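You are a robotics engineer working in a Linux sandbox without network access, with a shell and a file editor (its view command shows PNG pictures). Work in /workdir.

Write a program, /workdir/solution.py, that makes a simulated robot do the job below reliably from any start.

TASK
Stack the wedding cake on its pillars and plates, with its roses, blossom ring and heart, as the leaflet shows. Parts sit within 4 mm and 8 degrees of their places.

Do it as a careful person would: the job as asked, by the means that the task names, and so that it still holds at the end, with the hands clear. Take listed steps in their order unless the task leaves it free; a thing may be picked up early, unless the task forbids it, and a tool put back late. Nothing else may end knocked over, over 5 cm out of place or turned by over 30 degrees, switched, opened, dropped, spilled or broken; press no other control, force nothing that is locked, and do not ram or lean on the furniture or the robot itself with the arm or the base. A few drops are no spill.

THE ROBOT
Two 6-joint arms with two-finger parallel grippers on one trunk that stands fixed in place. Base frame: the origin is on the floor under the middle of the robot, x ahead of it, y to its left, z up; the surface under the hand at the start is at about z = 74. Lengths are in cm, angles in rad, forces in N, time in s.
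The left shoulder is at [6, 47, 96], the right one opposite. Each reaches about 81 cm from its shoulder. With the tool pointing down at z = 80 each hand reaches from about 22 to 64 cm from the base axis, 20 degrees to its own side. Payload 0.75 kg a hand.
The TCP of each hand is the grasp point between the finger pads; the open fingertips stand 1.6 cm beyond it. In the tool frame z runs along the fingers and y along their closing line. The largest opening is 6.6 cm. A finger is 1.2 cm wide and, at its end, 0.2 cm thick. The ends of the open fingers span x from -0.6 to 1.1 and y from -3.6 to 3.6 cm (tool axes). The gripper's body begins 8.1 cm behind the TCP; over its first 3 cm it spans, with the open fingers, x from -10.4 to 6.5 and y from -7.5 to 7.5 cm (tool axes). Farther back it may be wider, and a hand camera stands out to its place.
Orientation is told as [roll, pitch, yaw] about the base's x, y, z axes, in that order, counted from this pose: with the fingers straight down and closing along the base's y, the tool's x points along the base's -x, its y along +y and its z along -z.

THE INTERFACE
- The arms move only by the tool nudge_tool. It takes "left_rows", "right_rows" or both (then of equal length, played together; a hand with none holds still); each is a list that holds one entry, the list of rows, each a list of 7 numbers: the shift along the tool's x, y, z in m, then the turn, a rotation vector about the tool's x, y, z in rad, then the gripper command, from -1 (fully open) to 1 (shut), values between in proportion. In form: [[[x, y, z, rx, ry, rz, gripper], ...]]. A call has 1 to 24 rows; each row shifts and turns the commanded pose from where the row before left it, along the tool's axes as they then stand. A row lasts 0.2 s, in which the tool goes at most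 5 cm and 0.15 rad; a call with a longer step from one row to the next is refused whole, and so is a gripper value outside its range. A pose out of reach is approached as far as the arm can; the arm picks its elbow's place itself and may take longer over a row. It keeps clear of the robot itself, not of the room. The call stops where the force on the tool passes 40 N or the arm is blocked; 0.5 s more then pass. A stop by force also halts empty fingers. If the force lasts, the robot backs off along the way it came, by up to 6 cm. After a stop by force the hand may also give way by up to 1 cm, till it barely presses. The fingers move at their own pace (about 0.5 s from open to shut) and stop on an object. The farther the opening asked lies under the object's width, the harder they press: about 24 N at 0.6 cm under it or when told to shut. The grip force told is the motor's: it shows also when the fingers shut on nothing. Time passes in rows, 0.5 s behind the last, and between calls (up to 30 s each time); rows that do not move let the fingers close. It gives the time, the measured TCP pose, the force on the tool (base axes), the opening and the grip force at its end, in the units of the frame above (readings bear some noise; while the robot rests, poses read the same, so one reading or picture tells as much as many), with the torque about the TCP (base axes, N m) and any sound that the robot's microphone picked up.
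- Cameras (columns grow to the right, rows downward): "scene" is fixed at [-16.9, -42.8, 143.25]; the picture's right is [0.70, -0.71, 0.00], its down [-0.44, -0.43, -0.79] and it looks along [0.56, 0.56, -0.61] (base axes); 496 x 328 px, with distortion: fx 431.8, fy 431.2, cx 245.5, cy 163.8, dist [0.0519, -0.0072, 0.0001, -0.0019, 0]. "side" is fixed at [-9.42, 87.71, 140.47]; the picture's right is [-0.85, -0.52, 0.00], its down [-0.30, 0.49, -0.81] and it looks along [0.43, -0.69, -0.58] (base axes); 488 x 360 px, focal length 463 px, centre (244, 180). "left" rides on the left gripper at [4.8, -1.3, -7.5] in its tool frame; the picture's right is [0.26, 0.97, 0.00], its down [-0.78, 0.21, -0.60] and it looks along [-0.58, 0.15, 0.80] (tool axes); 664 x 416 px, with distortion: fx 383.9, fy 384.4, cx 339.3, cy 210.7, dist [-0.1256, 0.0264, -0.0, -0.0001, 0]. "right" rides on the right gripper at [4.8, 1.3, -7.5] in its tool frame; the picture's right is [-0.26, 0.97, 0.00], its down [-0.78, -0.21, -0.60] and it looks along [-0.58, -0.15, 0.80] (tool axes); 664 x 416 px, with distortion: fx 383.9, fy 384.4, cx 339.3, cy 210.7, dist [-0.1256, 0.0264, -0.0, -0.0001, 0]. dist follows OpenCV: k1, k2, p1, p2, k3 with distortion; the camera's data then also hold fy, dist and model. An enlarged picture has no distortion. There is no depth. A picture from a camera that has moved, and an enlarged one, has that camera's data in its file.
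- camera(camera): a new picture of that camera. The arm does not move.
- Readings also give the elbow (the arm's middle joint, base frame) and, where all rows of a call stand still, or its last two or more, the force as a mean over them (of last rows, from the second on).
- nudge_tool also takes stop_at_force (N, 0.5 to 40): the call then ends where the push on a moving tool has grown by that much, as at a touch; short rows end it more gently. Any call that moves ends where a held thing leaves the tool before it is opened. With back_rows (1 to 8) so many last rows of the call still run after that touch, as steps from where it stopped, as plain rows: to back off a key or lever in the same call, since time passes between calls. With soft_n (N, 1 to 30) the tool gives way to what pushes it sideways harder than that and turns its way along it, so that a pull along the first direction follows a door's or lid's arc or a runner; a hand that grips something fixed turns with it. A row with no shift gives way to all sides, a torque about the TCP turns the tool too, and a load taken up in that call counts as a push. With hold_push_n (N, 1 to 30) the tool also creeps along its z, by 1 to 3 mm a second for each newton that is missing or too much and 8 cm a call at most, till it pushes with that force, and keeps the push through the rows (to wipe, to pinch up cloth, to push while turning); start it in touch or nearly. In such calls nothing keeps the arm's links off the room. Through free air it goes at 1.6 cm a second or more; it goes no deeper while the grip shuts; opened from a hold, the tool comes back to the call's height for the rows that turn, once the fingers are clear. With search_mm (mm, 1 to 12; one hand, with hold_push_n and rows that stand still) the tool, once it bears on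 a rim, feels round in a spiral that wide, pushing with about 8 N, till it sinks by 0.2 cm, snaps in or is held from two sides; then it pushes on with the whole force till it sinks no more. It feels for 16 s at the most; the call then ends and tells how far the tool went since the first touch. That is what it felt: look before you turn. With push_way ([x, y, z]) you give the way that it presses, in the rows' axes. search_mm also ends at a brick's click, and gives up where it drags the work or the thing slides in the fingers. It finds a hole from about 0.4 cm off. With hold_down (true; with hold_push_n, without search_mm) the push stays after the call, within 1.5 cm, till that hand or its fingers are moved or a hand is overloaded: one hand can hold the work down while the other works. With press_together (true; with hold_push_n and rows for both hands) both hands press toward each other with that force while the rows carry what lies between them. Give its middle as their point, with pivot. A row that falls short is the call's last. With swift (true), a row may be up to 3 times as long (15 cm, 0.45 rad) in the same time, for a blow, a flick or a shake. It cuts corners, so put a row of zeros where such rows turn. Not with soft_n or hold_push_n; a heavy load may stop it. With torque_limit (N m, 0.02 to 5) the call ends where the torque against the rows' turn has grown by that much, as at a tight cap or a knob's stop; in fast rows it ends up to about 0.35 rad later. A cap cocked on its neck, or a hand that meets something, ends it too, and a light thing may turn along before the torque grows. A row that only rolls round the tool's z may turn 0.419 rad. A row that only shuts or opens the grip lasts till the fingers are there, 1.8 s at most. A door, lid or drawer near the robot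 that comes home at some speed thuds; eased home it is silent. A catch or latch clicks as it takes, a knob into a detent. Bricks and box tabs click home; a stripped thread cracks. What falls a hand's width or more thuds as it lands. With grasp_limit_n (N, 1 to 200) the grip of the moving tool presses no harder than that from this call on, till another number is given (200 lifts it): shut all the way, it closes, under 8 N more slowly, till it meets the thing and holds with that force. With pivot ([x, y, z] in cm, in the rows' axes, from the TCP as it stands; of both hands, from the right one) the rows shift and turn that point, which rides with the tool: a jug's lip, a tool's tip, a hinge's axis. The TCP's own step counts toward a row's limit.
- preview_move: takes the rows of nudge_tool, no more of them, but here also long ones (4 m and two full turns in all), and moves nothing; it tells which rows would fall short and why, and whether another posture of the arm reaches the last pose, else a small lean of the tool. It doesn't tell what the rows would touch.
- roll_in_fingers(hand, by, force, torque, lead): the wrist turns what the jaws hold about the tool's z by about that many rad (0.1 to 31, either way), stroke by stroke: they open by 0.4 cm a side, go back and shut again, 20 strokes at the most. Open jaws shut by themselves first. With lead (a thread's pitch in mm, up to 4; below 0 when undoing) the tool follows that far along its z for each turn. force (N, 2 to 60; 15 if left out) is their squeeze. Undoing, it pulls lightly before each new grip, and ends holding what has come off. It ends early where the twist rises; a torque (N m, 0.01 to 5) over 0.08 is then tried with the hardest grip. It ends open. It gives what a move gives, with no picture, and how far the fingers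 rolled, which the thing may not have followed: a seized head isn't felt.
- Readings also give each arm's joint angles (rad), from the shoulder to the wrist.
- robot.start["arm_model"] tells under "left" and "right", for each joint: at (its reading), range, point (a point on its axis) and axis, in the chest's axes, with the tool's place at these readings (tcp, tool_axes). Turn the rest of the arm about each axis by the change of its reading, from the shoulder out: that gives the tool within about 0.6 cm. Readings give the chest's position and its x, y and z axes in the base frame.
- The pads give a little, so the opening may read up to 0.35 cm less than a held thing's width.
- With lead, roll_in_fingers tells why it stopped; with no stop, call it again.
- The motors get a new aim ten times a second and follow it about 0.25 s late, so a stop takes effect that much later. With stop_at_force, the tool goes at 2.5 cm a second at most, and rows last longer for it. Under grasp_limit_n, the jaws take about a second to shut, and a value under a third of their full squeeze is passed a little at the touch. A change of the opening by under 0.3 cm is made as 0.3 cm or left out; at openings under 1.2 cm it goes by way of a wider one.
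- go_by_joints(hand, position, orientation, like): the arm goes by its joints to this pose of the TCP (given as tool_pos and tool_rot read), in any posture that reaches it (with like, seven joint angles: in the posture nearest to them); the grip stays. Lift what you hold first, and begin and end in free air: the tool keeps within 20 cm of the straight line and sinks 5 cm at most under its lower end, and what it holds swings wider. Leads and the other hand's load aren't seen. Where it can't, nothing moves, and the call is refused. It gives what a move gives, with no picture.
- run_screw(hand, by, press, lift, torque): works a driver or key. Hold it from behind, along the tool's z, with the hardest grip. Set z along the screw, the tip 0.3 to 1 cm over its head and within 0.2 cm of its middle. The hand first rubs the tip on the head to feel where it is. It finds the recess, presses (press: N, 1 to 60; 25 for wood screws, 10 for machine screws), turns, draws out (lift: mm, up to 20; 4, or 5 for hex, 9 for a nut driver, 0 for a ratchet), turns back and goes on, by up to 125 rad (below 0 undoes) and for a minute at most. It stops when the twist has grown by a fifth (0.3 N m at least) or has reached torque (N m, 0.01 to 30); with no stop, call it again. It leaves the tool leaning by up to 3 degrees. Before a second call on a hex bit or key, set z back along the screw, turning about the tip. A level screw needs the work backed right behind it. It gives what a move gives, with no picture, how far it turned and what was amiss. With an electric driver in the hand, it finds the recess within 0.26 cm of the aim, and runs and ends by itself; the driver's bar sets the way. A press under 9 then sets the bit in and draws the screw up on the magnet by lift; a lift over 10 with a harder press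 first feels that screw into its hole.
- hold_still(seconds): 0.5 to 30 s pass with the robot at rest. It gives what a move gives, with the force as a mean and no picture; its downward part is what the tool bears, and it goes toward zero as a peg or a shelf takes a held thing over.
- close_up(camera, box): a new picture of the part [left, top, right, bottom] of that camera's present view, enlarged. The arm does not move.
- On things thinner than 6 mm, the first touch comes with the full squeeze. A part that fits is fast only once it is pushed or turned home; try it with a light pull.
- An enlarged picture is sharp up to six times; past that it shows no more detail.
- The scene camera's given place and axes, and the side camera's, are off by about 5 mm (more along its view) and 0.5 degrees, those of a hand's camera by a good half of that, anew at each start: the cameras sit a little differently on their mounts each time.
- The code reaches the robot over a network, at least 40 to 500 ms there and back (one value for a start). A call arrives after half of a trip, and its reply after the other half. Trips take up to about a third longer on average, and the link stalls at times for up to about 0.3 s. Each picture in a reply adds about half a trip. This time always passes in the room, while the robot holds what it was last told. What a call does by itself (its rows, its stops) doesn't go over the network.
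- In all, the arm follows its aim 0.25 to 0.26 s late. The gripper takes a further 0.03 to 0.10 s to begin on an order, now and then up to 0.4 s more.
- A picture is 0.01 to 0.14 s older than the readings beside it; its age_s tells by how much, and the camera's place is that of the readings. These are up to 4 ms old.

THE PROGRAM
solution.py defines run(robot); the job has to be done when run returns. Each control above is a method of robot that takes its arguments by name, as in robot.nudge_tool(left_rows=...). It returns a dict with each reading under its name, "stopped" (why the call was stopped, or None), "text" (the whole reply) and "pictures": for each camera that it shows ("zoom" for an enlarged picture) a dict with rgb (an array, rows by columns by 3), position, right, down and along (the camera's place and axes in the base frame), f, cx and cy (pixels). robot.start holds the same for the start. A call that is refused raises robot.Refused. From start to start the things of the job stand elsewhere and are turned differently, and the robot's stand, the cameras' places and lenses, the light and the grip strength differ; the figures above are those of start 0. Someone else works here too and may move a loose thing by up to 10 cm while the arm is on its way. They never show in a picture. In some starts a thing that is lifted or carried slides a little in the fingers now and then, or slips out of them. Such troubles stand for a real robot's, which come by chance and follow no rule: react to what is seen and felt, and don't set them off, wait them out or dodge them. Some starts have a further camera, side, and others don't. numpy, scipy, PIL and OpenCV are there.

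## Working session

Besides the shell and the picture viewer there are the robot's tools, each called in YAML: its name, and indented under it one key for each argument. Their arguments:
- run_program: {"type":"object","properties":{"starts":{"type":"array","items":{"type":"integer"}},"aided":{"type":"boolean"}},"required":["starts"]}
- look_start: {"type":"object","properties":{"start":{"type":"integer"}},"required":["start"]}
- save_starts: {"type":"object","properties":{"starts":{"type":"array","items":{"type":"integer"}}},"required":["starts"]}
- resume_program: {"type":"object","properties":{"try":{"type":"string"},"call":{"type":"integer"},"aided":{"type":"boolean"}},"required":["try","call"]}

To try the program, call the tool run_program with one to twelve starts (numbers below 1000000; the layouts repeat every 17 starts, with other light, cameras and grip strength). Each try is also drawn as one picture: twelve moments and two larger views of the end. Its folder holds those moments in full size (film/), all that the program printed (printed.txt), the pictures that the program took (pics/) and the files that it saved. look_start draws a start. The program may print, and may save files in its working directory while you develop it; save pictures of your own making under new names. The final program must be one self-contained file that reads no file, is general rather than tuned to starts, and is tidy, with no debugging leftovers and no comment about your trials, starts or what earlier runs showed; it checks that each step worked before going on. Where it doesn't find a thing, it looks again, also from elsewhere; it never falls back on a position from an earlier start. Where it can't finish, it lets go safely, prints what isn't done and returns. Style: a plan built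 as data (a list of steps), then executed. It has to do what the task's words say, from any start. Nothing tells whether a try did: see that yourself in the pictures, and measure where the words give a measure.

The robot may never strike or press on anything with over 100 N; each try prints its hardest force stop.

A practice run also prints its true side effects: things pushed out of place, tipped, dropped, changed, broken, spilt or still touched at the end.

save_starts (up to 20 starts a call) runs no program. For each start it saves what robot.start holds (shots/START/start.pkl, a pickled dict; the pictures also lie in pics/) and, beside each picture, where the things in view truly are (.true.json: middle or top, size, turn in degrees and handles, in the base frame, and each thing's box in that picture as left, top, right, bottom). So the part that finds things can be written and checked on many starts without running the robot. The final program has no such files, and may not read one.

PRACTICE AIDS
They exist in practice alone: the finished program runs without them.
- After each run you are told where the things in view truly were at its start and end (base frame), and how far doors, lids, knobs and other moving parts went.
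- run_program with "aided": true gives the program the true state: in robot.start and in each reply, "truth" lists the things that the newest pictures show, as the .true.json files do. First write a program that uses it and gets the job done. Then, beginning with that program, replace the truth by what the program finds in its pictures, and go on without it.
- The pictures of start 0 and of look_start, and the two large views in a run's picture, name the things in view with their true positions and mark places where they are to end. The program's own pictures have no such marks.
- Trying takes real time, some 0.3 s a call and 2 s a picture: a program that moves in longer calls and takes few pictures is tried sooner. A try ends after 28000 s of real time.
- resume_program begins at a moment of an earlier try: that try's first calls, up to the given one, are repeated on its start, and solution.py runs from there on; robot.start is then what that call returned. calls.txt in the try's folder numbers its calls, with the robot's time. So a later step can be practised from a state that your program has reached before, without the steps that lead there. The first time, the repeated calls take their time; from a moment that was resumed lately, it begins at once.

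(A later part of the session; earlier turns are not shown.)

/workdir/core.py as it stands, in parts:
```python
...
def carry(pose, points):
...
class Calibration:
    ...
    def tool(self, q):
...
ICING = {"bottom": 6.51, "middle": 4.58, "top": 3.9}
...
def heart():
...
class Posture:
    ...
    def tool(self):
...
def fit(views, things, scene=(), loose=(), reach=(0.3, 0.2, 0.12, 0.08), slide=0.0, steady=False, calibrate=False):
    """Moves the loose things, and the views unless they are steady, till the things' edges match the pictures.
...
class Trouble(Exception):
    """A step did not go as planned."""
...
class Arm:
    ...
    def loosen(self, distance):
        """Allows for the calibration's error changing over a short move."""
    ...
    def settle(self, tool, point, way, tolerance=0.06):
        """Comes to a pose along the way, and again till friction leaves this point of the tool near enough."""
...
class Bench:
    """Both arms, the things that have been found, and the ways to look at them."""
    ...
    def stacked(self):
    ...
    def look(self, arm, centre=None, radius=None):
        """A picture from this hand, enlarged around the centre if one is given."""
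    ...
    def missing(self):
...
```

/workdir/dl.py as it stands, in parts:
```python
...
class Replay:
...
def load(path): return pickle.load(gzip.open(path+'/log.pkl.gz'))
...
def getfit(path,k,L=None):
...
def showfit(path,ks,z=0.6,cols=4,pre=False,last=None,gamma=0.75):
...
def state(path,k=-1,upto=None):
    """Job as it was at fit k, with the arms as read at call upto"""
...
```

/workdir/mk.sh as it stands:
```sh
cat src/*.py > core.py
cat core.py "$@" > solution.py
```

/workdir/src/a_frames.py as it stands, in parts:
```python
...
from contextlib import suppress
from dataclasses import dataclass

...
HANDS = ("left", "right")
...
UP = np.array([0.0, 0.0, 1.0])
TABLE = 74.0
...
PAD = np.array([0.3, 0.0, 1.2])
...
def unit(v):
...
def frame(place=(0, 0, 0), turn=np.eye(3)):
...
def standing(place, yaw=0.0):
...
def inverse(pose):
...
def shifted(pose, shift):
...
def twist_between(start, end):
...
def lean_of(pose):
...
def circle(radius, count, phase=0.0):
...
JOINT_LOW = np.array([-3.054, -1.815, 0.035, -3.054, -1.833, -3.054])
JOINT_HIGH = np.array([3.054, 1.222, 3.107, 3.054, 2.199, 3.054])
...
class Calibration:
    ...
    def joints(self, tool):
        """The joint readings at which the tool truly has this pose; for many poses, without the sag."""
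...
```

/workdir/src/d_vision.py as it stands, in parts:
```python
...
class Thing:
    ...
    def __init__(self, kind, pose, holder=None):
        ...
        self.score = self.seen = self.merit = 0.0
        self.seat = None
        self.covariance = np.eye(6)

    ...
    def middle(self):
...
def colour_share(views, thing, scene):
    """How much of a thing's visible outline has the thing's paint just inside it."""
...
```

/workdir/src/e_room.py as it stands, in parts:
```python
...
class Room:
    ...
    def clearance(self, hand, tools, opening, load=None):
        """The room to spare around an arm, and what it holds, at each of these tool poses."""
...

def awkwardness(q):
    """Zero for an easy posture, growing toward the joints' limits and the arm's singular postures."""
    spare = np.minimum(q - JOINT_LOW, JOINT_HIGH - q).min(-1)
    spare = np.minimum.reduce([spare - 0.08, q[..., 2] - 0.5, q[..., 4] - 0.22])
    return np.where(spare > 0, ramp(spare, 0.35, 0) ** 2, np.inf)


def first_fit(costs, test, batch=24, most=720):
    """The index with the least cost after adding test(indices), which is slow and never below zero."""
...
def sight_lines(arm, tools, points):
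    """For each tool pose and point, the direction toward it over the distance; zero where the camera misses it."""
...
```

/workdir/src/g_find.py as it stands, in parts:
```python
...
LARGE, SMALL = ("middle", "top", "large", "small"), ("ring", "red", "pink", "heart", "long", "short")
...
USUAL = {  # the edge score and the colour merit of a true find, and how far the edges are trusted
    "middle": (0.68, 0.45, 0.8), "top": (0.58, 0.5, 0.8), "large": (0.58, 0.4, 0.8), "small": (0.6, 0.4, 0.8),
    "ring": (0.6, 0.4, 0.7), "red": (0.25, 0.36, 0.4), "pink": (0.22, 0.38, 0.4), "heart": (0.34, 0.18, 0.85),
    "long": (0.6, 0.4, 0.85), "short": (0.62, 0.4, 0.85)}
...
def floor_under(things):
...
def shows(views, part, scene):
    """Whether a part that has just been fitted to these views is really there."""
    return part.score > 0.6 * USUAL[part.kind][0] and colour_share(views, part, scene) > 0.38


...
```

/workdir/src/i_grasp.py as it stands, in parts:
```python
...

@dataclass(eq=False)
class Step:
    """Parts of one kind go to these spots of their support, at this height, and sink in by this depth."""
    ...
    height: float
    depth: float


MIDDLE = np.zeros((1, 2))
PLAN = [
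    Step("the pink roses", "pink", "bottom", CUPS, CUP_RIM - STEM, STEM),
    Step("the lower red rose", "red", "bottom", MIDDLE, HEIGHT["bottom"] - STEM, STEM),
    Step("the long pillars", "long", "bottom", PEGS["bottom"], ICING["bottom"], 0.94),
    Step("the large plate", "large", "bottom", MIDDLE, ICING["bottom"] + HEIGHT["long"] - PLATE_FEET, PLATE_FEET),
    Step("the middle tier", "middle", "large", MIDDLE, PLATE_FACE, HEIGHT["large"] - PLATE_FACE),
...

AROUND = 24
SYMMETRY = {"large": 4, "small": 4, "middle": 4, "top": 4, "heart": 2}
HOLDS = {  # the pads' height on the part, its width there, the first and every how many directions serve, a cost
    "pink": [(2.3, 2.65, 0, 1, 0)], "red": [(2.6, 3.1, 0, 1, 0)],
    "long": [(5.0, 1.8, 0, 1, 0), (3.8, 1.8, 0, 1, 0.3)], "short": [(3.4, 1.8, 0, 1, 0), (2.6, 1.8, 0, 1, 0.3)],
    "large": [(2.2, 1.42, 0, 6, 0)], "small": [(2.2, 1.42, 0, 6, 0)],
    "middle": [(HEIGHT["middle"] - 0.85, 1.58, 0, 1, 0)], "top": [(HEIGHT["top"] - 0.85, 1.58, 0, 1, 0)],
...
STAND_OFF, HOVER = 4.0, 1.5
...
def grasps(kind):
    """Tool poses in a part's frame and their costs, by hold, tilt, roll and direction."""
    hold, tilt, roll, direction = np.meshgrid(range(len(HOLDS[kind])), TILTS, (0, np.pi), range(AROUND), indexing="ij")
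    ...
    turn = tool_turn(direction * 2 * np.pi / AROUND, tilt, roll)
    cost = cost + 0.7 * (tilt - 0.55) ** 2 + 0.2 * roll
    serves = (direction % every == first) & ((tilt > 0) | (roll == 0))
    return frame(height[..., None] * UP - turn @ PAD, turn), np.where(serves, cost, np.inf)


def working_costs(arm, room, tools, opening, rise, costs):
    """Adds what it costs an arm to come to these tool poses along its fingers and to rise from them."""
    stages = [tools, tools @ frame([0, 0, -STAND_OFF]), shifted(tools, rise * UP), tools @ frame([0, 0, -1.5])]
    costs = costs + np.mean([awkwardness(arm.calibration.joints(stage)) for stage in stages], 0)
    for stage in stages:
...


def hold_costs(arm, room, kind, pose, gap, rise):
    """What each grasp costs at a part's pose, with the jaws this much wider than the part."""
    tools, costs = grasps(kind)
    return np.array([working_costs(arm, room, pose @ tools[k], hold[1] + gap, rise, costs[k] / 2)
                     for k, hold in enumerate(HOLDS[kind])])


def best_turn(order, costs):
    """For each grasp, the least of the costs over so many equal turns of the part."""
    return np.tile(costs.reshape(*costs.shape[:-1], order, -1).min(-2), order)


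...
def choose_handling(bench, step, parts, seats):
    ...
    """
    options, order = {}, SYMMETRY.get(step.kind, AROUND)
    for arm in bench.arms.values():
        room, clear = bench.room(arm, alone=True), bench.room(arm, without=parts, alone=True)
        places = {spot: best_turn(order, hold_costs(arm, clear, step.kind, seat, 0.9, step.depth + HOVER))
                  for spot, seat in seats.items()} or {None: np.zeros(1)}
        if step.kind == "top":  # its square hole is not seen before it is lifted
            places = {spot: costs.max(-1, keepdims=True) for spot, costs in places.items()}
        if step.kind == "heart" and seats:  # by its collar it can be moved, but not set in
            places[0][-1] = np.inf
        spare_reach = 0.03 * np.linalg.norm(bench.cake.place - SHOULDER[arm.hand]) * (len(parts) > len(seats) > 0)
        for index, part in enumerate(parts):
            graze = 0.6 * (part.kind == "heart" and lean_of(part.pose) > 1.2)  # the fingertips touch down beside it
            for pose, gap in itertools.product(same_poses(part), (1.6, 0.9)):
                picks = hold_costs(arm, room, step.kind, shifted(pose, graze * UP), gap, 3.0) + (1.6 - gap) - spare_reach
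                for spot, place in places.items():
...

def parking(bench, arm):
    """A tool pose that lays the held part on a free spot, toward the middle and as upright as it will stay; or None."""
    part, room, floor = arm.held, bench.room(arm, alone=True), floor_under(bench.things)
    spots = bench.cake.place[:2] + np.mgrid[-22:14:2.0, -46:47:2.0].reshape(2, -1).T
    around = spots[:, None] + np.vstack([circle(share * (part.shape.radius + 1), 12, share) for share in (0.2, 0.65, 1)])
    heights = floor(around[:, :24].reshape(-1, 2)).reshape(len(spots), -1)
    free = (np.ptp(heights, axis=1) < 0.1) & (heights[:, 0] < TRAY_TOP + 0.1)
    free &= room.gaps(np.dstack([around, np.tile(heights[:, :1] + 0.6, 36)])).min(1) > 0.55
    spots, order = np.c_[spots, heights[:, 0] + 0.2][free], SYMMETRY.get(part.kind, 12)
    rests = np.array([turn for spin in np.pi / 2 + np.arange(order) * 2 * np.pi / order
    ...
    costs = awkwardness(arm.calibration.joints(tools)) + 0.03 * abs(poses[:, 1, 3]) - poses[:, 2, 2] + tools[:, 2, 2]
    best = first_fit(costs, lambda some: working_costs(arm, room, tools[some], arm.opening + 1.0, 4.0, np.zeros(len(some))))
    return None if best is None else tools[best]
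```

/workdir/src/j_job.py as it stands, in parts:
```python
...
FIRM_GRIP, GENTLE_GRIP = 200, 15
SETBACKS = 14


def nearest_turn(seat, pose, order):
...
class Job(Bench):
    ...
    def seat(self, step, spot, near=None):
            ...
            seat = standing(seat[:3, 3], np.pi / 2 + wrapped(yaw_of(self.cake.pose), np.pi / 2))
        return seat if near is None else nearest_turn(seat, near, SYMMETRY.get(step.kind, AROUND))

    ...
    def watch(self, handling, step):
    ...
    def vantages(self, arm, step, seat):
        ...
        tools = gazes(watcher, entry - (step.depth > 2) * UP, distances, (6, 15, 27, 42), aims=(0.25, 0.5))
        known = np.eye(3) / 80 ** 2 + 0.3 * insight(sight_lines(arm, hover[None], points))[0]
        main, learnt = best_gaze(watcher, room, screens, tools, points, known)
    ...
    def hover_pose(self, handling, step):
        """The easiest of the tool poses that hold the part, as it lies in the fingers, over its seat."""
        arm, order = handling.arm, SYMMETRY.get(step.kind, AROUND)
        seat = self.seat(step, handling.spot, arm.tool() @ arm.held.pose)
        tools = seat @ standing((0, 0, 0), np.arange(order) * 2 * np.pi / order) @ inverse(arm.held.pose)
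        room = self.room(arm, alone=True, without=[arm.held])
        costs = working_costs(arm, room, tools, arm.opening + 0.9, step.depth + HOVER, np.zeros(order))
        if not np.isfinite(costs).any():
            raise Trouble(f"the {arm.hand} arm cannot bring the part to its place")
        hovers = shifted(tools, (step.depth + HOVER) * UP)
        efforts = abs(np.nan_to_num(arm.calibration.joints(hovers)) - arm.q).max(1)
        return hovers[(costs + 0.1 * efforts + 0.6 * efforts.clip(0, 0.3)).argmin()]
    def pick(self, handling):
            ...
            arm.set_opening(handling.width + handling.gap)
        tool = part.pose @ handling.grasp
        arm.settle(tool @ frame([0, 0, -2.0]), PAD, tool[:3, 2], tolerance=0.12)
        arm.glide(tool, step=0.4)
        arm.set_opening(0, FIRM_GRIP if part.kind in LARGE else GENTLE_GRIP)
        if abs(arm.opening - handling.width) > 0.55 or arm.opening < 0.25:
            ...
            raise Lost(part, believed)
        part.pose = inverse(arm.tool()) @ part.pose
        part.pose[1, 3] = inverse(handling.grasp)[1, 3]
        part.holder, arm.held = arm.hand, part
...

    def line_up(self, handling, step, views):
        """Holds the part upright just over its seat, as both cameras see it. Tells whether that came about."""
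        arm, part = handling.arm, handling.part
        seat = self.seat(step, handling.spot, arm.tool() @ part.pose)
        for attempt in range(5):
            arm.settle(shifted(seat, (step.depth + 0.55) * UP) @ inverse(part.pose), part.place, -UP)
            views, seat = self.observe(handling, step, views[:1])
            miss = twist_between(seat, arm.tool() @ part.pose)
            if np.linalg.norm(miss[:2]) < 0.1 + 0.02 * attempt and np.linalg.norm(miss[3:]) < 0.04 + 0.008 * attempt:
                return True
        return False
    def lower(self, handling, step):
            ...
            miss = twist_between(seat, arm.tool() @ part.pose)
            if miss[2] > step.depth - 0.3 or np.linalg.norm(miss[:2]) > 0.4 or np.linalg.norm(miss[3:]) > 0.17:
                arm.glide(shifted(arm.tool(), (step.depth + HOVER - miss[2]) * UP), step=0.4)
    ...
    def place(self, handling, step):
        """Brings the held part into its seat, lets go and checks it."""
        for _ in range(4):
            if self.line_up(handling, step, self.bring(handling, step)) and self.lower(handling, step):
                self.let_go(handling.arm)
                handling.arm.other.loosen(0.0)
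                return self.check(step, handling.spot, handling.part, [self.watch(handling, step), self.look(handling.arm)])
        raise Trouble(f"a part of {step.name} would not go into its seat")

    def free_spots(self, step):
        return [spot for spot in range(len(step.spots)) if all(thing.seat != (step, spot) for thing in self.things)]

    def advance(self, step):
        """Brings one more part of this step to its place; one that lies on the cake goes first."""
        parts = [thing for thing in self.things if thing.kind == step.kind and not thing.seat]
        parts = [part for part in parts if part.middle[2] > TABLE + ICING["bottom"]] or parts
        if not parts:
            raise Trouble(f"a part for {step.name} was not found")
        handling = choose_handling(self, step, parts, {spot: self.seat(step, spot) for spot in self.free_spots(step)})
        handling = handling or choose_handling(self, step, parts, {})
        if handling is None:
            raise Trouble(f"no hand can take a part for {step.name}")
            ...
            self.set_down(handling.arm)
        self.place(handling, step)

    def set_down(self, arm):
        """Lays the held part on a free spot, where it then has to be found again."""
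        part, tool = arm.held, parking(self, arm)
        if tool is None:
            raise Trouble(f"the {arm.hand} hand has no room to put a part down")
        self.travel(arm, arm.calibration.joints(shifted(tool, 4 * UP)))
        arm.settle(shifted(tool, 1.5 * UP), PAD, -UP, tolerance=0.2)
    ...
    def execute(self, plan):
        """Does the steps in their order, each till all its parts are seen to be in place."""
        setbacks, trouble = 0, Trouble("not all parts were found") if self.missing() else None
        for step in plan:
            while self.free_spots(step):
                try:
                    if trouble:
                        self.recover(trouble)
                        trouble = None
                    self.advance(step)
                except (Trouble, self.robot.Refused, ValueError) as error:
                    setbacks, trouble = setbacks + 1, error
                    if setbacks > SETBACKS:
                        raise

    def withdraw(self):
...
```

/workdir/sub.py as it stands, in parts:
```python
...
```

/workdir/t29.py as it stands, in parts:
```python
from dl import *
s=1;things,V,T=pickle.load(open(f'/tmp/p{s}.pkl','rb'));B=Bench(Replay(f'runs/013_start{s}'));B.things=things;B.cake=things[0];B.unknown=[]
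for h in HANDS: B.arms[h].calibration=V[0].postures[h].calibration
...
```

```bash
cd /workdir; grep -H "STOP" runs/01[4-9]_start*/notes.txt | cut -c1-200; awk '$1>700' runs/019_start1/notes.txt | grep -E "fit#" | grep -E "bot" | cut -c1-200; tail -5 runs/019_start1/notes.txt | cut -c1-150; ls runs/019_start1 runs/019_start1/film
```

```text
runs/019_start4/notes.txt:381 STOP stopped in row 9 (left hand): the held thing left the tool; the commanded pose is now the measured one None t: 888.2
701    fit#126 2 bot 0.28/9 lar 0.51/7 sma 0.68/7 mid 0.48/13 top 0.57/18 moved [ 0.31  0.25 -0.6  -0.37 -0.27  0.16] slack [-0.19 -3.06 -2.43  0.29  0.22  0.  ]
705    fit#127 2 bot 0.27/9 lar 0.51/7 sma 0.68/7 mid 0.51/14 top 0.66/21 moved [-0.11 -0.39 -1.33 -1.27  0.24 -1.04] slack [-0.15  0.06 -1.84  0.32  0.22  0.01]
773    fit#136 7 bot 0.51/129 lef 0.44/15 rig 0.87/139 lar 0.67/7 mid 0.35/3 moved [-0.1  -0.37  0.11 -0.07 -0.39  0.13] slack [ 0.67  1.32 -0.24 -0.39  0.04 -0.17]
809    fit#138 7 bot 0.52/110 lef 0.47/10 rig 0.78/154 lar 0.67/3 moved [-0.1  -0.37  0.11 -0.07 -0.39  0.13] slack [ 1.06 -0.85 -1.28 -0.04 -0.45  0.28]
846    fit#140 7 bot 0.48/111 lef 0.39/18 rig 0.51/139 lar 0.64/7 mid 0.43/6 moved [-0.1  -0.37  0.11 -0.07 -0.39  0.13] slack [-4.5  -5.75 -0.27 -0.16  0.39  0.75]
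904    fit#142 7 bot 0.44/157 lef 0.47/20 rig 0.30/136 lar 0.62/13 mid 0.59/9 moved [-0.1  -0.37  0.11 -0.07 -0.39  0.13] slack [-3.61  1.48 -0.9   0.11 -0.04 -0.49]
933    fit#144 7 bot 0.45/156 lef 0.39/28 rig 0.31/136 lar 0.68/10 mid 0.51/7 moved [-0.1  -0.37  0.11 -0.07 -0.39  0.13] slack [-0.38  0.71 -0.03 -0.19  0.22 -0.59]
977    fit#146 7 bot 0.61/68 lef 0.34/11 rig 0.02/145 moved [-0.1  -0.37  0.11 -0.07 -0.39  0.13] slack [-2.04 -2.78  1.31 -0.3   0.24 -0.13]
1014    fit#148 7 bot 0.50/137 lef 0.48/17 rig 0.09/135 lar 0.63/6 mid 0.52/5 moved [-0.1  -0.37  0.11 -0.07 -0.39  0.13] slack [-3.36  1.43  1.91 -0.57  0.48 -0.74]
1044    fit#150 7 bot 0.47/104 lef 0.56/16 rig 0.08/144 moved [-0.1  -0.37  0.11 -0.07 -0.39  0.13] slack [ 1.35 -2.25 -3.98  1.15  0.45 -0.02]
1087    fit#152 7 bot 0.49/115 lef 0.51/15 rig 0.07/125 moved [-0.1  -0.37  0.11 -0.07 -0.39  0.13] slack [-5.47 -1.73  1.94 -0.17  0.52  0.11]
1130    fit#154 7 bot 0.48/168 lef 0.56/10 rig 0.13/135 lar 0.65/9 mid 0.53/6 moved [-0.1  -0.37  0.11 -0.07 -0.39  0.13] slack [-1.47  0.73 -0.61 -0.19  0.08 -0.77]
1158    fit#156 7 bot 0.47/194 lef 0.38/30 rig 0.12/119 lar 0.69/14 mid 0.53/16 moved [-0.1  -0.37  0.11 -0.07 -0.39  0.13] slack [-4.73  5.31 -0.79  0.08  0.29 -1.31]
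1190    fit#158 7 bot 0.47/145 lef 0.36/33 rig 0.24/128 lar 0.70/9 mid 0.46/7 moved [-0.1  -0.37  0.11 -0.07 -0.39  0.13] slack [-2.73  0.71 -0.9   0.15  0.23 -0.43]
1246    fit#160 7 bot 0.52/92 lef 0.40/3 rig 0.22/149 moved [-0.1  -0.37  0.11 -0.07 -0.39  0.13] slack [-7.35 -1.37 -0.16 -0.32  0.78  1.94]
1264      glide [-3.41  0.91 -1.45  0.23  0.44  0.82]
1267      settle 4 [-0.   -0.82 -0.13]
1268      glide [-4.54  1.13 -5.17 -0.59  0.54  0.21]
1269   shut 0.0
1271      glide [-0.04  0.02  1.38  0.15  0.13 -0.18]
runs/019_start1:
calls.txt
film
film.png
log.pkl.gz
notes.txt
pics
printed.txt
solution.py
survey.pkl

runs/019_start1/film:
00_0s.png
01_78s.png
02_134s.png
03_293s.png
04_571s.png
05_877s.png
06_1087s.png
07_1492s.png
08_2045s.png
09_2650s.png
10_2941s.png
11_3291s.png
```

```bash
cd /workdir; awk '$1>=738 && $1<=890' runs/019_start1/notes.txt | cut -c1-150 | grep -v "fit#"; python - <<'E'
from PIL import Image
a=[Image.open('/workdir/runs/019_start1/film/'+f).convert('RGB') for f in('08_2045s.png','11_3291s.png')]
w,h=a[0].size;M=Image.new('RGB',(2*w,h));M.paste(a[0],(0,0));M.paste(a[1],(w,0));M.thumbnail((1500,700));M.save('/workdir/view/a.png')
E
```

```text
738 PICK heart right [42.41 -2.85 75.31] lean 86 tilt 66  spot None gap 1.6
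743      glide [-1.22 -0.78 -1.4  -0.32 -0.1  -0.07]
744      settle 2 [ 0.35 -0.27  0.75]
745      glide [-0.53 -1.24 -1.   -0.18 -0.03 -0.3 ]
746   shut 1.24
747      glide [ 0.55 -1.02  1.4   0.08 -0.22  0.22]
747 SET DOWN
749      glide [-0.53 -1.01 -2.21 -0.35  0.15 -0.01]
750      settle 2 [-1.05 -0.19  0.49]
751      glide [-3.05 -1.88 -1.74 -0.15  0.58  0.22]
753      glide [-1.31 -1.25 -0.46  0.12  0.05 -0.09]
753 TROUBLE a part (heart) is not where it should be [ 36.86 -10.6   75.96]  ['execute', 'advance', 'set_down']
773 FOUND [('top', array([37.76, 14.98, 96.5 ]), 0), ('heart', array([ 37.07, -10.97,  75.69]), 98)] missing []
773 PICK heart right [ 37.07 -10.97  75.69] lean 99 tilt 90  spot None gap 1.6
777      glide [ 0.51 -1.23 -1.45 -0.02 -0.02  0.06]
778      settle 2 [0.46 0.51 0.96]
779      glide [-3.6  -0.76 -7.67 -0.42  0.51 -0.08]
780   shut 3.82
781      glide [ 1.78 -1.8   1.98  0.11 -0.24  0.02]
781 SET DOWN
783      glide [ 0.33  0.85 -0.23  0.32 -0.05 -0.07]
784      settle 2 [0.74 0.3  0.99]
785      glide [-0.26  2.39  0.15  0.5  -0.29  0.31]
787      glide [ 1.1  -1.03  2.12  0.12 -0.08  0.04]
787 TROUBLE a part (heart) is not where it should be [ 31.84 -10.71  75.73]  ['execute', 'advance', 'set_down']
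809 FOUND [('top', array([37.76, 14.98, 96.5 ]), 0), ('heart', array([31.52, -9.48, 75.61]), 95)] missing []
809 PICK heart right [31.52 -9.48 75.61] lean 95 tilt 90  spot None gap 1.6
814      glide [-0.09 -1.46 -0.29 -0.33 -0.24 -0.08]
817      settle 4 [-0.51 -0.12  0.77]
818      glide [-1.78 -1.5  -6.52 -0.29  0.11 -0.11]
819   shut 3.82
820      glide [-0.46  1.17  2.93  0.27 -0.3   0.01]
820 SET DOWN
822      glide [1.15 0.28 0.73 0.48 0.   0.08]
823      settle 2 [-0.4  -0.64 -0.89]
824      glide [-1.24 -0.22 -0.06 -0.06  0.23  0.04]
826      glide [ 0.7  -0.72  1.56  0.07  0.04 -0.18]
826 TROUBLE a part (heart) is not where it should be [ 29.93 -10.44  75.8 ]  ['execute', 'advance', 'set_down']
867 FOUND [('top', array([37.76, 14.98, 96.5 ]), 0), ('heart', array([30.29, -9.29, 75.83]), 100)] missing []
867 PICK heart right [30.29 -9.29 75.83] lean 101 tilt 90  spot None gap 1.6
871      glide [-2.02 -1.26 -1.61 -0.4   0.12  0.14]
873      settle 3 [0.41 0.11 0.65]
874      glide [-2.59 -1.64 -7.14 -0.44  0.57  0.11]
875   shut 3.8
876      glide [ 0.51 -1.28  0.05 -0.17 -0.08 -0.15]
876 SET DOWN
878      glide [ 0.97 -0.27 -0.59  0.07 -0.07 -0.05]
879      settle 2 [ 0.38 -0.07  0.36]
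880      glide [-0.39 -1.04 -1.11 -0.02 -0.01 -0.22]
882      glide [ 0.92 -0.67  1.46  0.12 -0.32 -0.56]
882 TROUBLE a part (heart) is not where it should be [ 31.82 -10.35  75.9 ]  ['execute', 'advance', 'set_down']
```

View /workdir/view/a.png

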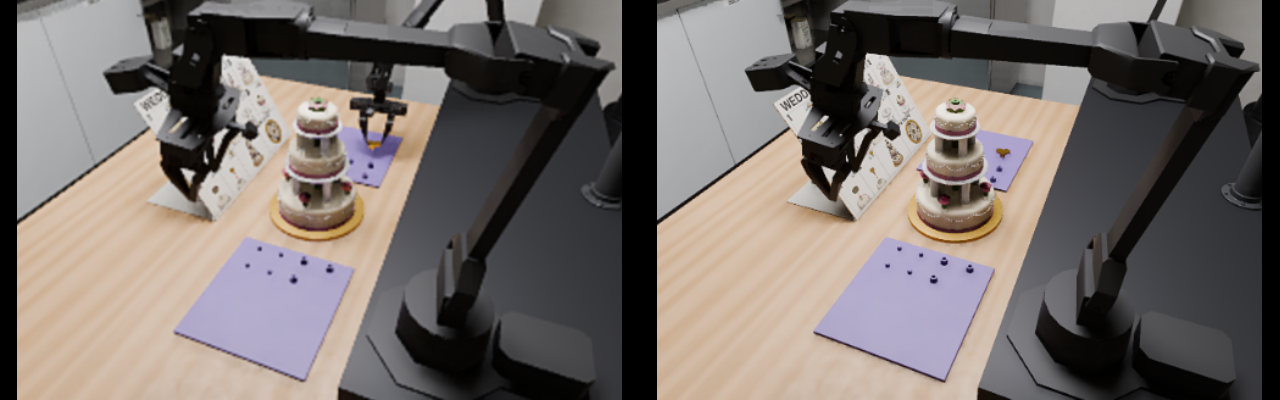

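```bash
cd /workdir; awk '$1>=773 && $1<=880' runs/019_start1/notes.txt | grep "fit#" | cut -c1-170; cat > t35.py <<'E'
from dl import *
path='runs/019_start1'
for k,call in((137,779),(139,818),(141,874)):
    J=state(path,k,call);a=J.arms['right'];views,things,scene,loose,kw=getfit(path,k);p=things[0];pre=p.pose.copy();fit(views,things,scene,loose,**kw)
    T=a.calibration.tool(a.q);print('tips',carry(T,np.array([[x,y,1.6] for x in(-0.19,0.81) for y in(-2.9,2.9)]))[:,2],'heart lobes',carry(p.pose,np.array([[-2.1,0,3.9],[2.1,0,3.9],[0,0,0]]))[:,2],'before',carry(pre,np.array([[-2.1,0,3.9],[2.1,0,3.9],[0,0,0]]))[:,2], load(path)[0][call-1][2]['right_force'])
E
python t35.py; python -c "
from dl import *
showfit('runs/019_start1',[137,139,141],z=0.7,cols=3)
"
```

```text
773    fit#136 7 bot 0.51/129 lef 0.44/15 rig 0.87/139 lar 0.67/7 mid 0.35/3 moved [-0.1  -0.37  0.11 -0.07 -0.39  0.13] slack [ 0.67  1.32 -0.24 -0.39  0.04 -0.17]
776    fit#137 1 hea 0.51/17 moved [ 0.74  0.16 -0.87  2.03  2.93 -1.28] slack [-0.07 -0.01  1.25  0.01 -0.    0.01]
809    fit#138 7 bot 0.52/110 lef 0.47/10 rig 0.78/154 lar 0.67/3 moved [-0.1  -0.37  0.11 -0.07 -0.39  0.13] slack [ 1.06 -0.85 -1.28 -0.04 -0.45  0.28]
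813    fit#139 1 hea 0.49/17 moved [-2.05 -2.56 -0.87  4.18  3.67 -0.56] slack [ 0.18  0.23  1.26 -0.   -0.02 -0.  ]
846    fit#140 7 bot 0.48/111 lef 0.39/18 rig 0.51/139 lar 0.64/7 mid 0.43/6 moved [-0.1  -0.37  0.11 -0.07 -0.39  0.13] slack [-4.5  -5.75 -0.27 -0.16  0.39  0.75]
870    fit#141 1 hea 0.48/18 moved [ 0.35 -0.87 -0.7   3.39  1.32 -1.58] slack [-0.03  0.08  1.   -0.   -0.01  0.01]
tips [74.96 74.88 75.17 75.09] heart lobes [74.82 74.72 75.6 ] before [75.09 75.07 75.69] [-0.1, -4.0, 14.3]
tips [74.89 74.9  75.07 75.08] heart lobes [74.85 74.85 75.53] before [75.13 75.36 75.61] [-7.4, -12.9, 19.4]
tips [74.95 74.9  75.2  75.15] heart lobes [74.85 74.78 75.76] before [75.08 75.13 75.83] [-7.1, -10.5, 14.9]
```

View /workdir/view/a.png

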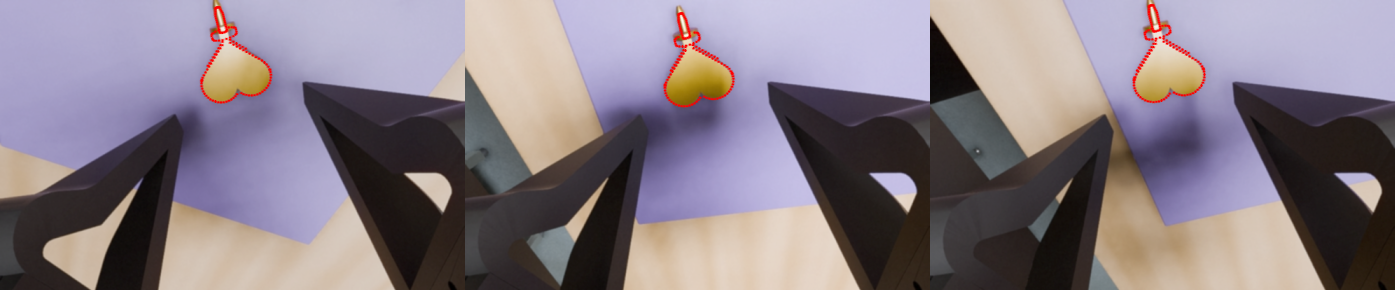

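```bash
cd /workdir; grep -n "^from\|^import" src/a_frames.py; cat > /tmp/e.py <<'E'
from sub import sub
sub('src/a_frames.py',('from dataclasses import dataclass','from dataclasses import dataclass, replace'))
sub('src/e_room.py',('''def awkwardness(q):
    """Zero for an easy posture, growing toward the joints' limits and the arm's singular postures."""
    spare = np.minimum(q - JOINT_LOW, JOINT_HIGH - q).min(-1)
    spare = np.minimum.reduce([spare - 0.08, q[..., 2] - 0.5, q[..., 4] - 0.22])
''','''def awkwardness(q, care=1.0):
    """Zero for an easy posture, growing toward the joints' limits and the arm's singular postures."""
    spare = np.minimum(q - JOINT_LOW, JOINT_HIGH - q).min(-1)
    spare = np.minimum.reduce([spare - 0.08 * care, q[..., 2] - 0.5 * care, q[..., 4] - 0.22 * care])
'''))
sub('src/g_find.py',('''    return part.score > 0.6 * USUAL[part.kind][0] and colour_share(views, part, scene) > 0.38
''','''    score, merit, trust = USUAL[part.kind]
    return part.score > (0.3 + 0.4 * trust) * score and colour_share(views, part, scene) > min(merit, 0.38)
'''))
sub('src/i_grasp.py',
('''@dataclass(eq=False)
class Step:''','''AROUND = 24
SYMMETRY = {"large": 4, "small": 4, "middle": 4, "top": 4, "heart": 2}


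@dataclass(eq=False)
class Step:'''),
('''    depth: float

''','''    depth: float
    any_turn: bool = False

    @property
    def order(self):
        """In how many turns about its axis a part may sit."""
        return AROUND if self.any_turn else SYMMETRY.get(self.kind, AROUND)

'''),
('''AROUND = 24
SYMMETRY = {"large": 4, "small": 4, "middle": 4, "top": 4, "heart": 2}
HOLDS''','HOLDS'),
('''    """Tool poses in a part's frame and their costs, by hold, tilt, roll and direction."""''',
'''    """Tool poses in a part's frame, their costs and whether the part's sides suit, by hold, tilt, roll and direction."""'''),
('''    cost = cost + 0.7 * (tilt - 0.55) ** 2 + 0.2 * roll
    serves = (direction % every == first) & ((tilt > 0) | (roll == 0))
    return frame(height[..., None] * UP - turn @ PAD, turn), np.where(serves, cost, np.inf)
''','''    cost = np.where((tilt > 0) | (roll == 0), cost + 0.7 * (tilt - 0.55) ** 2 + 0.2 * roll, np.inf)
    return frame(height[..., None] * UP - turn @ PAD, turn), cost, direction % every == first
'''),
('''def working_costs(arm, room, tools, opening, rise, costs):''','''def working_costs(arm, room, tools, opening, rise, costs, care=1.0):'''),
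('''awkwardness(arm.calibration.joints(stage)) for''','''awkwardness(arm.calibration.joints(stage), care) for'''),
('''def hold_costs(arm, room, kind, pose, gap, rise):
    """What each grasp costs at a part's pose, with the jaws this much wider than the part."""
    tools, costs = grasps(kind)
    return''','''def hold_costs(arm, room, kind, pose, gap, rise, any_turn=False):
    """What each grasp costs at a part's pose, with the jaws this much wider than the part."""
    tools, costs, suits = grasps(kind)
    costs = np.where(suits | any_turn, costs, np.inf)
    return'''),
('''def best_turn(order, costs):
    """For each grasp, the least of the costs over so many equal turns of the part."""
    return np.tile(costs.reshape(*costs.shape[:-1], order, -1).min(-2), order)
''','''def seat_costs(arm, room, step, seat):
    """What each grasp costs at a seat, with the part turned in the best of the ways in which it may sit."""
    costs = hold_costs(arm, room, step.kind, seat, 0.9, step.depth + HOVER, step.any_turn)
    if step.kind == "heart":  # by its collar it can be moved, but not set in
        costs[-1] = np.inf
    costs = costs.reshape(*costs.shape[:-1], step.order, -1).min(-2)
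    if step.kind == "top":  # its square hole is not seen before it is lifted
        costs[:] = costs.max(-1, keepdims=True)
    return np.tile(costs, step.order)


def grazing(kind, pose):
    """The pose by which a part's grasps are tried; the fingertips may touch down beside a lying heart."""
    return shifted(pose, 0.6 * (kind == "heart" and lean_of(pose) > 1.2) * UP)
'''),
('''    options, order = {}, SYMMETRY.get(step.kind, AROUND)
''','''    options = {}
'''),
('''        places = {spot: best_turn(order, hold_costs(arm, clear, step.kind, seat, 0.9, step.depth + HOVER))
                  for spot, seat in seats.items()} or {None: np.zeros(1)}
        if step.kind == "top":  # its square hole is not seen before it is lifted
            places = {spot: costs.max(-1, keepdims=True) for spot, costs in places.items()}
        if step.kind == "heart" and seats:  # by its collar it can be moved, but not set in
            places[0][-1] = np.inf
''','''        places = {spot: seat_costs(arm, clear, step, seat) for spot, seat in seats.items()} or {None: 0.0}
'''),
('''            graze = 0.6 * (part.kind == "heart" and lean_of(part.pose) > 1.2)  # the fingertips touch down beside it
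''',''),
('''shifted(pose, graze * UP), gap, 3.0)''','''grazing(step.kind, pose), gap, 3.0)'''),
('''def parking(bench, arm):
    """A tool pose that lays the held part on a free spot, toward the middle and as upright as it will stay; or None."""
    part, room, floor = arm.held, bench.room(arm, alone=True), floor_under(bench.things)
    spots = bench.cake.place[:2] + np.mgrid[-22:14:2.0, -46:47:2.0].reshape(2, -1).T
    around = spots[:, None] + np.vstack([circle(share * (part.shape.radius + 1), 12, share) for share in (0.2, 0.65, 1)])
''','''def onward_test(bench, step, seats):
    """A function that tells for resting poses of a part whether a hand could take it from there to one of the seats."""
    def test(poses):
        onward = np.zeros(len(poses), bool)
        for arm, room, holds, width in ways:
            tools = np.array([grazing(step.kind, pose) for pose in poses])[:, None] @ holds
            tried = (tools[..., 2, 2] < -0.5) & (abs(tools[..., 2, 1]) < 0.3) & ~onward[:, None]
            if tried.any():
                costs = working_costs(arm, room, tools[tried], width + 1.6, 3.0, np.zeros(tried.sum()))
                onward[tried.nonzero()[0][costs < 2.0]] = True
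        return onward

    ways = []
    for arm in bench.arms.values():
        room, (tools, _, suits) = bench.room(arm, alone=True), grasps(step.kind)
        usable = suits & np.isfinite([seat_costs(arm, room, step, seat) for seat in seats]).any(0)
        ways += [(arm, room, tools[k][usable[k]], hold[1]) for k, hold in enumerate(HOLDS[step.kind])]
    return test


def parking(bench, arm, onward):
    """A tool pose that lays the held part on a free spot, if it can be, on one from which it can go on; or None."""
    def test(some):
        extra = working_costs(arm, room, tools[some], arm.opening + 1.0, 4.0, np.zeros(len(some)))
        free = np.isfinite(extra)
        if free.any():
            extra[free] += 3 * ~onward(poses[some][free])
        return extra

    part, room, floor = arm.held, bench.room(arm, alone=True), floor_under(bench.things)
    spots = bench.cake.place[:2] + np.mgrid[-22:14:2.0, -46:47:2.0].reshape(2, -1).T
    radius = np.linalg.norm(part.shape.corners[:, :2], axis=1).max() if part.kind in LARGE else part.shape.radius
    around = spots[:, None] + np.vstack([circle(share * (radius + 1), 12, share) for share in (0.2, 0.65, 1)])
'''),
('''    best = first_fit(costs, lambda some: working_costs(arm, room, tools[some], arm.opening + 1.0, 4.0, np.zeros(len(some))))
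''','''    best = first_fit(costs, test, most=1200)
'''))
sub('src/j_job.py',
('''SETBACKS = 14
''','''SETBACKS = 14
AIMS = (0.0, 0.0, 0.13, -0.13)  # along the watching hand's line of sight, where the cameras are least sure
'''),
('nearest_turn(seat, near, SYMMETRY.get(step.kind, AROUND))','nearest_turn(seat, near, step.order)'),
('''        known = np.eye(3) / 80''','''        tools = tools[sight_lines(watcher, tools, entry[None] + (HOVER + 1.0) * UP).any((1, 2))]
        known = np.eye(3) / 80'''),
('''        arm, order = handling.arm, SYMMETRY.get(step.kind, AROUND)
''','''        arm, order = handling.arm, step.order
'''),
('''        costs = working_costs(arm, room, tools, arm.opening + 0.9, step.depth + HOVER, np.zeros(order))
        if not''','''        costs = working_costs(arm, room, tools, arm.opening + 0.9, step.depth + HOVER, np.zeros(order))
        if not np.isfinite(costs).any():
            nearly = shifted(tools, 0.35 * UP)
            costs = working_costs(arm, room, nearly, arm.opening + 0.6, step.depth + HOVER - 0.35, np.zeros(order), care=0.6)
        if not'''),
('''        tool = part.pose @ handling.grasp
''','''        tool = part.pose @ handling.grasp
        spare = self.room(arm, without=[part], alone=True).clearance(arm.hand, tool[None], arm.opening)[0]
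        tool = shifted(tool, np.clip(-spare, 0, 0.9 if part.kind == "heart" else 0.3) * UP)
'''),
('''        part.pose = inverse(arm.tool()) @ part.pose
''','''        part.origin, part.pose = part.pose, inverse(arm.tool()) @ part.pose
'''),
('''    def line_up(self, handling, step, views):''','''    def line_up(self, handling, step, views, aim):'''),
('''        seat = self.seat(step, handling.spot, arm.tool() @ part.pose)
        for attempt in range(5):
            arm.settle(shifted(seat, (step.depth + 0.55) * UP) @ inverse(part.pose), part.place, -UP)
            views, seat = self.observe(handling, step, views[:1])
            miss = twist_between(seat, arm.tool() @ part.pose)
''','''        seat = self.seat(step, handling.spot, arm.tool() @ part.pose)
        offset = aim * unit((seat[:3, 3] - views[-2].eye) * [1, 1, 0]) + (step.depth + 0.55) * UP
        for attempt in range(5):
            arm.settle(shifted(seat, offset) @ inverse(part.pose), part.place, -UP)
            views, seat = self.observe(handling, step, views[:1])
            miss = twist_between(shifted(seat, offset), arm.tool() @ part.pose)
'''),
('np.linalg.norm(miss[:2]) > 0.4 or','np.linalg.norm(miss[:2]) > 0.6 or'),
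('''        """Brings the held part into its seat, lets go and checks it."""
        for _ in range(4):
            if self.line_up(handling, step, self.bring(handling, step)) and self.lower(handling, step):
                self.let_go(handling.arm)
                handling.arm.other.loosen(0.0)
                return self.check(step, handling.spot, handling.part, [self.watch(handling, step), self.look(handling.arm)])
''','''        """Brings the held part into its seat and lets go. Returns both hands' views of it."""
        for aim in AIMS:
            if self.line_up(handling, step, self.bring(handling, step), aim) and self.lower(handling, step):
                self.let_go(handling.arm)
                handling.arm.other.loosen(0.0)
                return [self.watch(handling, step), self.look(handling.arm)]
'''),
('''    def free_spots(self, step):
        return [spot for spot in range(len(step.spots)) if all(thing.seat != (step, spot) for thing in self.things)]
''','''    def free_spots(self, step):
        return [spot for spot in range(len(step.spots)) if all(thing.seat != (step, spot) for thing in self.things)]

    def free_seats(self, step):
        return {spot: self.seat(step, spot) for spot in self.free_spots(step)}
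'''),
('''        """Brings one more part of this step to its place; one that lies on the cake goes first."""
        parts = [thing for thing in self.things if thing.kind == step.kind and not thing.seat]
        parts = [part for part in parts if part.middle[2] > TABLE + ICING["bottom"]] or parts
        if not parts:
            raise Trouble(f"a part for {step.name} was not found")
        handling = choose_handling(self, step, parts, {spot: self.seat(step, spot) for spot in self.free_spots(step)})
        handling = handling or choose_handling(self, step, parts, {})
''','''        """Brings one more part of this step to its place, or nearer to it; one that lies on the cake goes first."""
        parts = [thing for thing in self.things if thing.kind == step.kind and not thing.seat]
        on_cake = [part for part in parts if part.middle[2] > TABLE + ICING["bottom"]]
        if not parts:
            raise Trouble(f"a part for {step.name} was not found")
        way, handling = step, choose_handling(self, step, on_cake or parts, self.free_seats(step))
        if handling is None and step.kind == "heart" and not on_cake:  # once it stands there, it can be turned
            way = replace(step, any_turn=True)
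            handling = choose_handling(self, way, parts, self.free_seats(step))
        handling = handling or choose_handling(self, step, on_cake or parts, {})
'''),
('''        self.place(handling, step)

''','''        self.check(step, handling.spot, handling.part, self.place(handling, way))

'''),
('''        """Lays the held part on a free spot, where it then has to be found again."""
        part, tool = arm.held, parking(self, arm)
        if tool is None:
            raise Trouble(f"the {arm.hand} hand has no room to put a part down")
''','''        """Lays the held part on a free spot, or back where it was; it then has to be found again."""
        part = arm.held
        step = next(step for step in PLAN if step.kind == part.kind and self.free_spots(step))
        onward = onward_test(self, replace(step, any_turn=step.kind == "heart"), self.free_seats(step).values())
        tool = parking(self, arm, onward)
        if tool is None:
            tool = shifted(part.origin, 0.2 * UP) @ inverse(part.pose)
'''),
('''        setbacks, trouble = 0, Trouble("not all parts were found") if self.missing() else None
        for step in plan:
            while self.free_spots(step):
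                try:
                    if trouble:
                        self.recover(trouble)
                        trouble = None
                    self.advance(step)
                except (Trouble, self.robot.Refused, ValueError) as error:
                    setbacks, trouble = setbacks + 1, error
                    if setbacks > SETBACKS:
                        raise
''','''        goes, trouble = 0, Trouble("not all parts were found") if self.missing() else None
        for step in plan:
            while self.free_spots(step):
                goes += 1
                if goes > len(self.stacked()) + SETBACKS:
                    raise trouble or Trouble(f"a part of {step.name} does not sit as it should")
                try:
                    if trouble:
                        self.recover(trouble)
                        trouble = None
                    self.advance(step)
                except (Trouble, self.robot.Refused, ValueError) as error:
                    trouble = error
'''))
sub('src/d_vision.py',('''        self.seat = None
''','''        self.seat = self.origin = None
'''))
E
PYTHONPATH=. python /tmp/e.py; sh mk.sh dev_job.py
cat > t16.py <<'E'
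from dl import *
for s in map(int,sys.argv[1:]):
    things,V,T=pickle.load(open(f'/tmp/p{s}.pkl','rb'));B=Bench(Replay(f'runs/013_start{s}'));B.things=things;B.cake=things[0];B.unknown=[];o=[];t0=time.time()
    for h in HANDS: B.arms[h].calibration=V[0].postures[h].calibration
    sup={'bottom':B.cake}
    for st in PLAN:
        seats={k:sup[st.support].pose@frame([*p,st.height]) for k,p in enumerate(st.spots)}
        if st.kind=='heart': seats[0]=seats[0]@standing((0,0,0),np.pi/2)
        while seats:
            parts=[t for t in things if t.kind==st.kind and t.seat is None];H=choose_handling(B,st,parts,seats)
            if H is None and st.kind=='heart': H=choose_handling(B,replace(st,any_turn=True),parts,seats);o+=['ANYTURN']*bool(H)
            H=H or choose_handling(B,st,parts,{})
            if H is None: o.append(f'!!{st.kind}NONE{parts[0].place.round().tolist()}');p=parts[0];k=list(seats)[0]
            else:
                p,k=H.part,H.spot or 0;o+=['RELAY w%.1f'%H.width]*(H.spot is None);g=H.grasp;o.append('%s%s%d%s%s'%(st.kind[:3],H.arm.hand[0].upper(),round(np.degrees(np.arccos(min(1,-g[2,2])))),'^' if g[2,0]>0.01 else '','n' if H.gap<1 else ''))
            if H and (os.environ.get('PARK') or H.spot is None):
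                a=H.arm;old=p.pose;p.pose=inverse(H.grasp);p.holder=a.hand;a.held=p;a.opening=H.width;t1=time.time();on=onward_test(B,replace(st,any_turn=st.kind=='heart'),seats.values());T=parking(B,a,on)
                o.append('[%s %.1fs]'%(None if T is None else ((T@p.pose)[:3,3].round().astype(int).tolist(),round(lean_of(T@p.pose)*57),bool(on((T@p.pose)[None])[0])),time.time()-t1));p.holder=a.held=None;a.opening=6.6
            p.pose=seats.pop(k);p.seat=1;sup[st.kind]=p
    print(s,B.cake.place[:2].round(),'%.0fs'%(time.time()-t0),' '.join(o))
E
ls /tmp/p*.pkl; python t16.py 1 4 10 & PARK=1 python t16.py 1 12; wait
```

```text
7:import itertools
8:from contextlib import suppress
9:from dataclasses import dataclass
11:import cv2
12:import numpy as np
13:from scipy import ndimage
14:from scipy.optimize import least_squares, linear_sum_assignment
15:from scipy.spatial.transform import Rotation
/tmp/p1.pkl
/tmp/p10.pkl
/tmp/p12.pkl
/tmp/p13.pkl
/tmp/p15.pkl
/tmp/p16.pkl
/tmp/p4.pkl
/tmp/p5.pkl
/tmp/p6.pkl
/tmp/p9.pkl
1 [38. 15.] 37s pinL30 pinL30 pinR30 pinL30 redR42 lonR30 lonL30 lonL30 lonL30 larR42 midL15 redL30 shoL30 shoL30 shoL30 shoR54 smaL15 topL66 rinL0 RELAY w1.3 heaR66 [None 0.6s]
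4 [33. 10.] 44s pinR42 pinL30 pinR30 pinL30 redR30 lonL30 lonL30 lonR30 lonR78 larR30 midL15 redL30 shoL30 shoL30 shoR30 shoR30 smaL15 topR42 rinL0 heaL30
10 [41.  5.] 33s pinL30 pinR30 pinL30 pinR66 redR30 lonR30 lonL30 lonL30 lonR30 larR30 midL15 redL30 shoR30 shoL30 shoL30 shoR42 smaL15 topR42 rinL15 heaR42
1 [38. 15.] 84s pinL30 [([21, 1, 74], 56, True) 1.0s] pinL30 [([21, 1, 74], 56, True) 0.7s] pinR30 [([21, 2, 74], 56, True) 0.6s] pinL30 [([21, 1, 74], 56, True) 0.4s] redR42 [([21, 0, 74], 56, True) 0.3s] lonR30 [([24, 7, 74], 0, True) 4.6s] lonL30 [([24, 7, 74], 0, True) 7.5s] lonL30 [([24, 7, 74], 0, True) 8.6s] lonL30 [([24, 7, 74], 0, True) 7.3s] larR42 [([32, -13, 75], 0, True) 0.1s] midL15 [([44, 47, 75], 0, True) 0.7s] redL30 [([21, -6, 74], 56, True) 0.5s] shoL30 [([28, -13, 75], 0, True) 3.9s] shoL30 [([28, -13, 75], 0, True) 1.9s] shoL30 [([28, -13, 75], 0, True) 3.1s] shoR54 [([24, 7, 74], 0, True) 3.0s] smaL15 [([40, 43, 75], 0, True) 0.2s] topL66 [([36, -13, 75], 0, True) 0.3s] rinL0 [([22, -1, 74], 0, True) 1.1s] RELAY w1.3 heaR66 [None 0.5s]
12 [33. 20.] 46s pinL30 [([45, 9, 74], 56, True) 0.9s] pinL30 [([45, 9, 74], 56, True) 0.8s] pinL30 [([45, 9, 74], 56, True) 0.6s] pinL30 [([44, 29, 74], 56, True) 0.6s] redR54 [([37, -5, 75], 56, True) 0.4s] lonL30 [([39, 48, 75], 0, True) 3.1s] lonL30 [([39, 48, 75], 0, True) 2.6s] lonL30 [([33, 48, 75], 0, True) 1.2s] lonL30 [([37, 48, 75], 0, True) 0.8s] larL30 [([27, -8, 75], 0, True) 0.1s] midL15 [([27, -10, 75], 0, True) 0.2s] redL30 [([22, -7, 75], 56, True) 0.2s] shoL30 [([29, -6, 75], 0, True) 1.4s] shoL30 [([29, -6, 75], 0, True) 1.3s] shoL30 [([29, -6, 75], 0, True) 1.1s] shoL78 [([22, -10, 76], 90, True) 0.4s] smaL15 [([25, -10, 75], 0, True) 0.1s] topL42 [([35, -6, 75], 0, True) 0.2s] rinL0 [([23,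 -6, 75], 0, True) 1.3s] heaL15 [None 0.2s]
```

```bash
cd /workdir; cat > /tmp/e.py <<'E'
from sub import sub
sub('src/i_grasp.py',
('''[free], SYMMETRY.get(part.kind, 12)''','''[free], 4 if part.kind in LARGE else 12'''),
('''    best = first_fit(costs, test, most=1200)
''','''    best = first_fit(costs + 0.6 * abs(poses[:, 2, 0]) * (part.kind == "heart"), test, most=1200)
'''))
E
PYTHONPATH=. python /tmp/e.py; sh mk.sh dev_job.py; python t16.py 1 | tr ' ' '\n' | tail -12 | tr '\n' ' ' & PARK=1 python t16.py 10 | tr ' ' '\n' | tail -8 | tr '\n' ' '; wait
```

```text
smaL15 topL66 rinL0 RELAY w1.3 heaR66 [([40, -10, 77], 95, False) 1.0s] 6.1s] heaR42 [([29, -20, 77], 95, True) 0.5s] 
```

```bash
cd /workdir; cat > t36.py <<'E'
from dl import *
path='runs/019_start1';st=PLAN[-1]
for k,call in((137,773),(139,809),(141,867),(143,911)):
    J=state(path,k,call);p=[t for t in J.things if t.kind=='heart'][0];seats=J.free_seats(st)
    for a in J.arms.values(): a.opening=6.6
    H=choose_handling(J,replace(st,any_turn=True),[p],seats);print(p.place,p.pose[:3,2],H and (H.arm.hand,H.width,round(np.degrees(np.arccos(-H.grasp[2,2]))),H.grasp[2,0]))
    if not H:
        H=choose_handling(J,st,[p],{});a=H.arm;p.pose=inverse(H.grasp);p.holder=a.hand;a.held=p;a.opening=H.width;on=onward_test(J,replace(st,any_turn=True),seats.values());T=parking(J,a,on);print('   park',(T@p.pose)[:3,3],(T@p.pose)[:3,2],on((T@p.pose)[None]))
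for a in J.arms.values():
    c=seat_costs(a,J.room(a,alone=True),replace(st,any_turn=True),seats[0]);print(a.hand,c[1,:,:,0].T)
for yaw in (0,0.5,1,2,2.6):
    p.holder=None;p.pose=seats[0]@standing((0,0,0),yaw+0.3)
    for a in J.arms.values(): a.held=None
    H=choose_handling(J,st,[p],seats);print(yaw,H and (H.arm.hand,H.width,round(np.degrees(np.arccos(-H.grasp[2,2])))))
E
python t36.py
```

```text
[ 37.14 -10.95  75.6 ] [ 0.56 -0.8  -0.21] None
   park [ 28.54 -10.8   75.79] [ 0.5  -0.86 -0.09] [ True]
[31.31 -9.74 75.53] [ 0.11 -0.98 -0.17] ('right', 4.2, 66, np.float64(-0.9135454576426009))
[30.32 -9.38 75.76] [-0.1  -0.97 -0.24] ('right', 4.2, 90, np.float64(-1.0))
[31.54 -9.25 75.76] [ 0.09 -0.99 -0.14] ('right', 4.2, 54, np.float64(-0.8090169943749475))
left [[0.41 0.33 0.3  0.31 0.35 0.43 0.53 0.66  inf  inf]
 [ inf 0.64 0.61 0.63 0.67 0.74 0.84 0.98  inf  inf]]
right [[ inf  inf  inf  inf 0.36 0.43 0.53 0.66  inf  inf]
 [ inf  inf  inf  inf 0.7  0.74 0.84 0.98  inf  inf]]
0 ('left', 0.58, 30)
0.5 ('left', 0.58, 30)
1 ('left', 0.58, 30)
2 ('left', 0.58, 30)
2.6 ('left', 0.58, 30)
```

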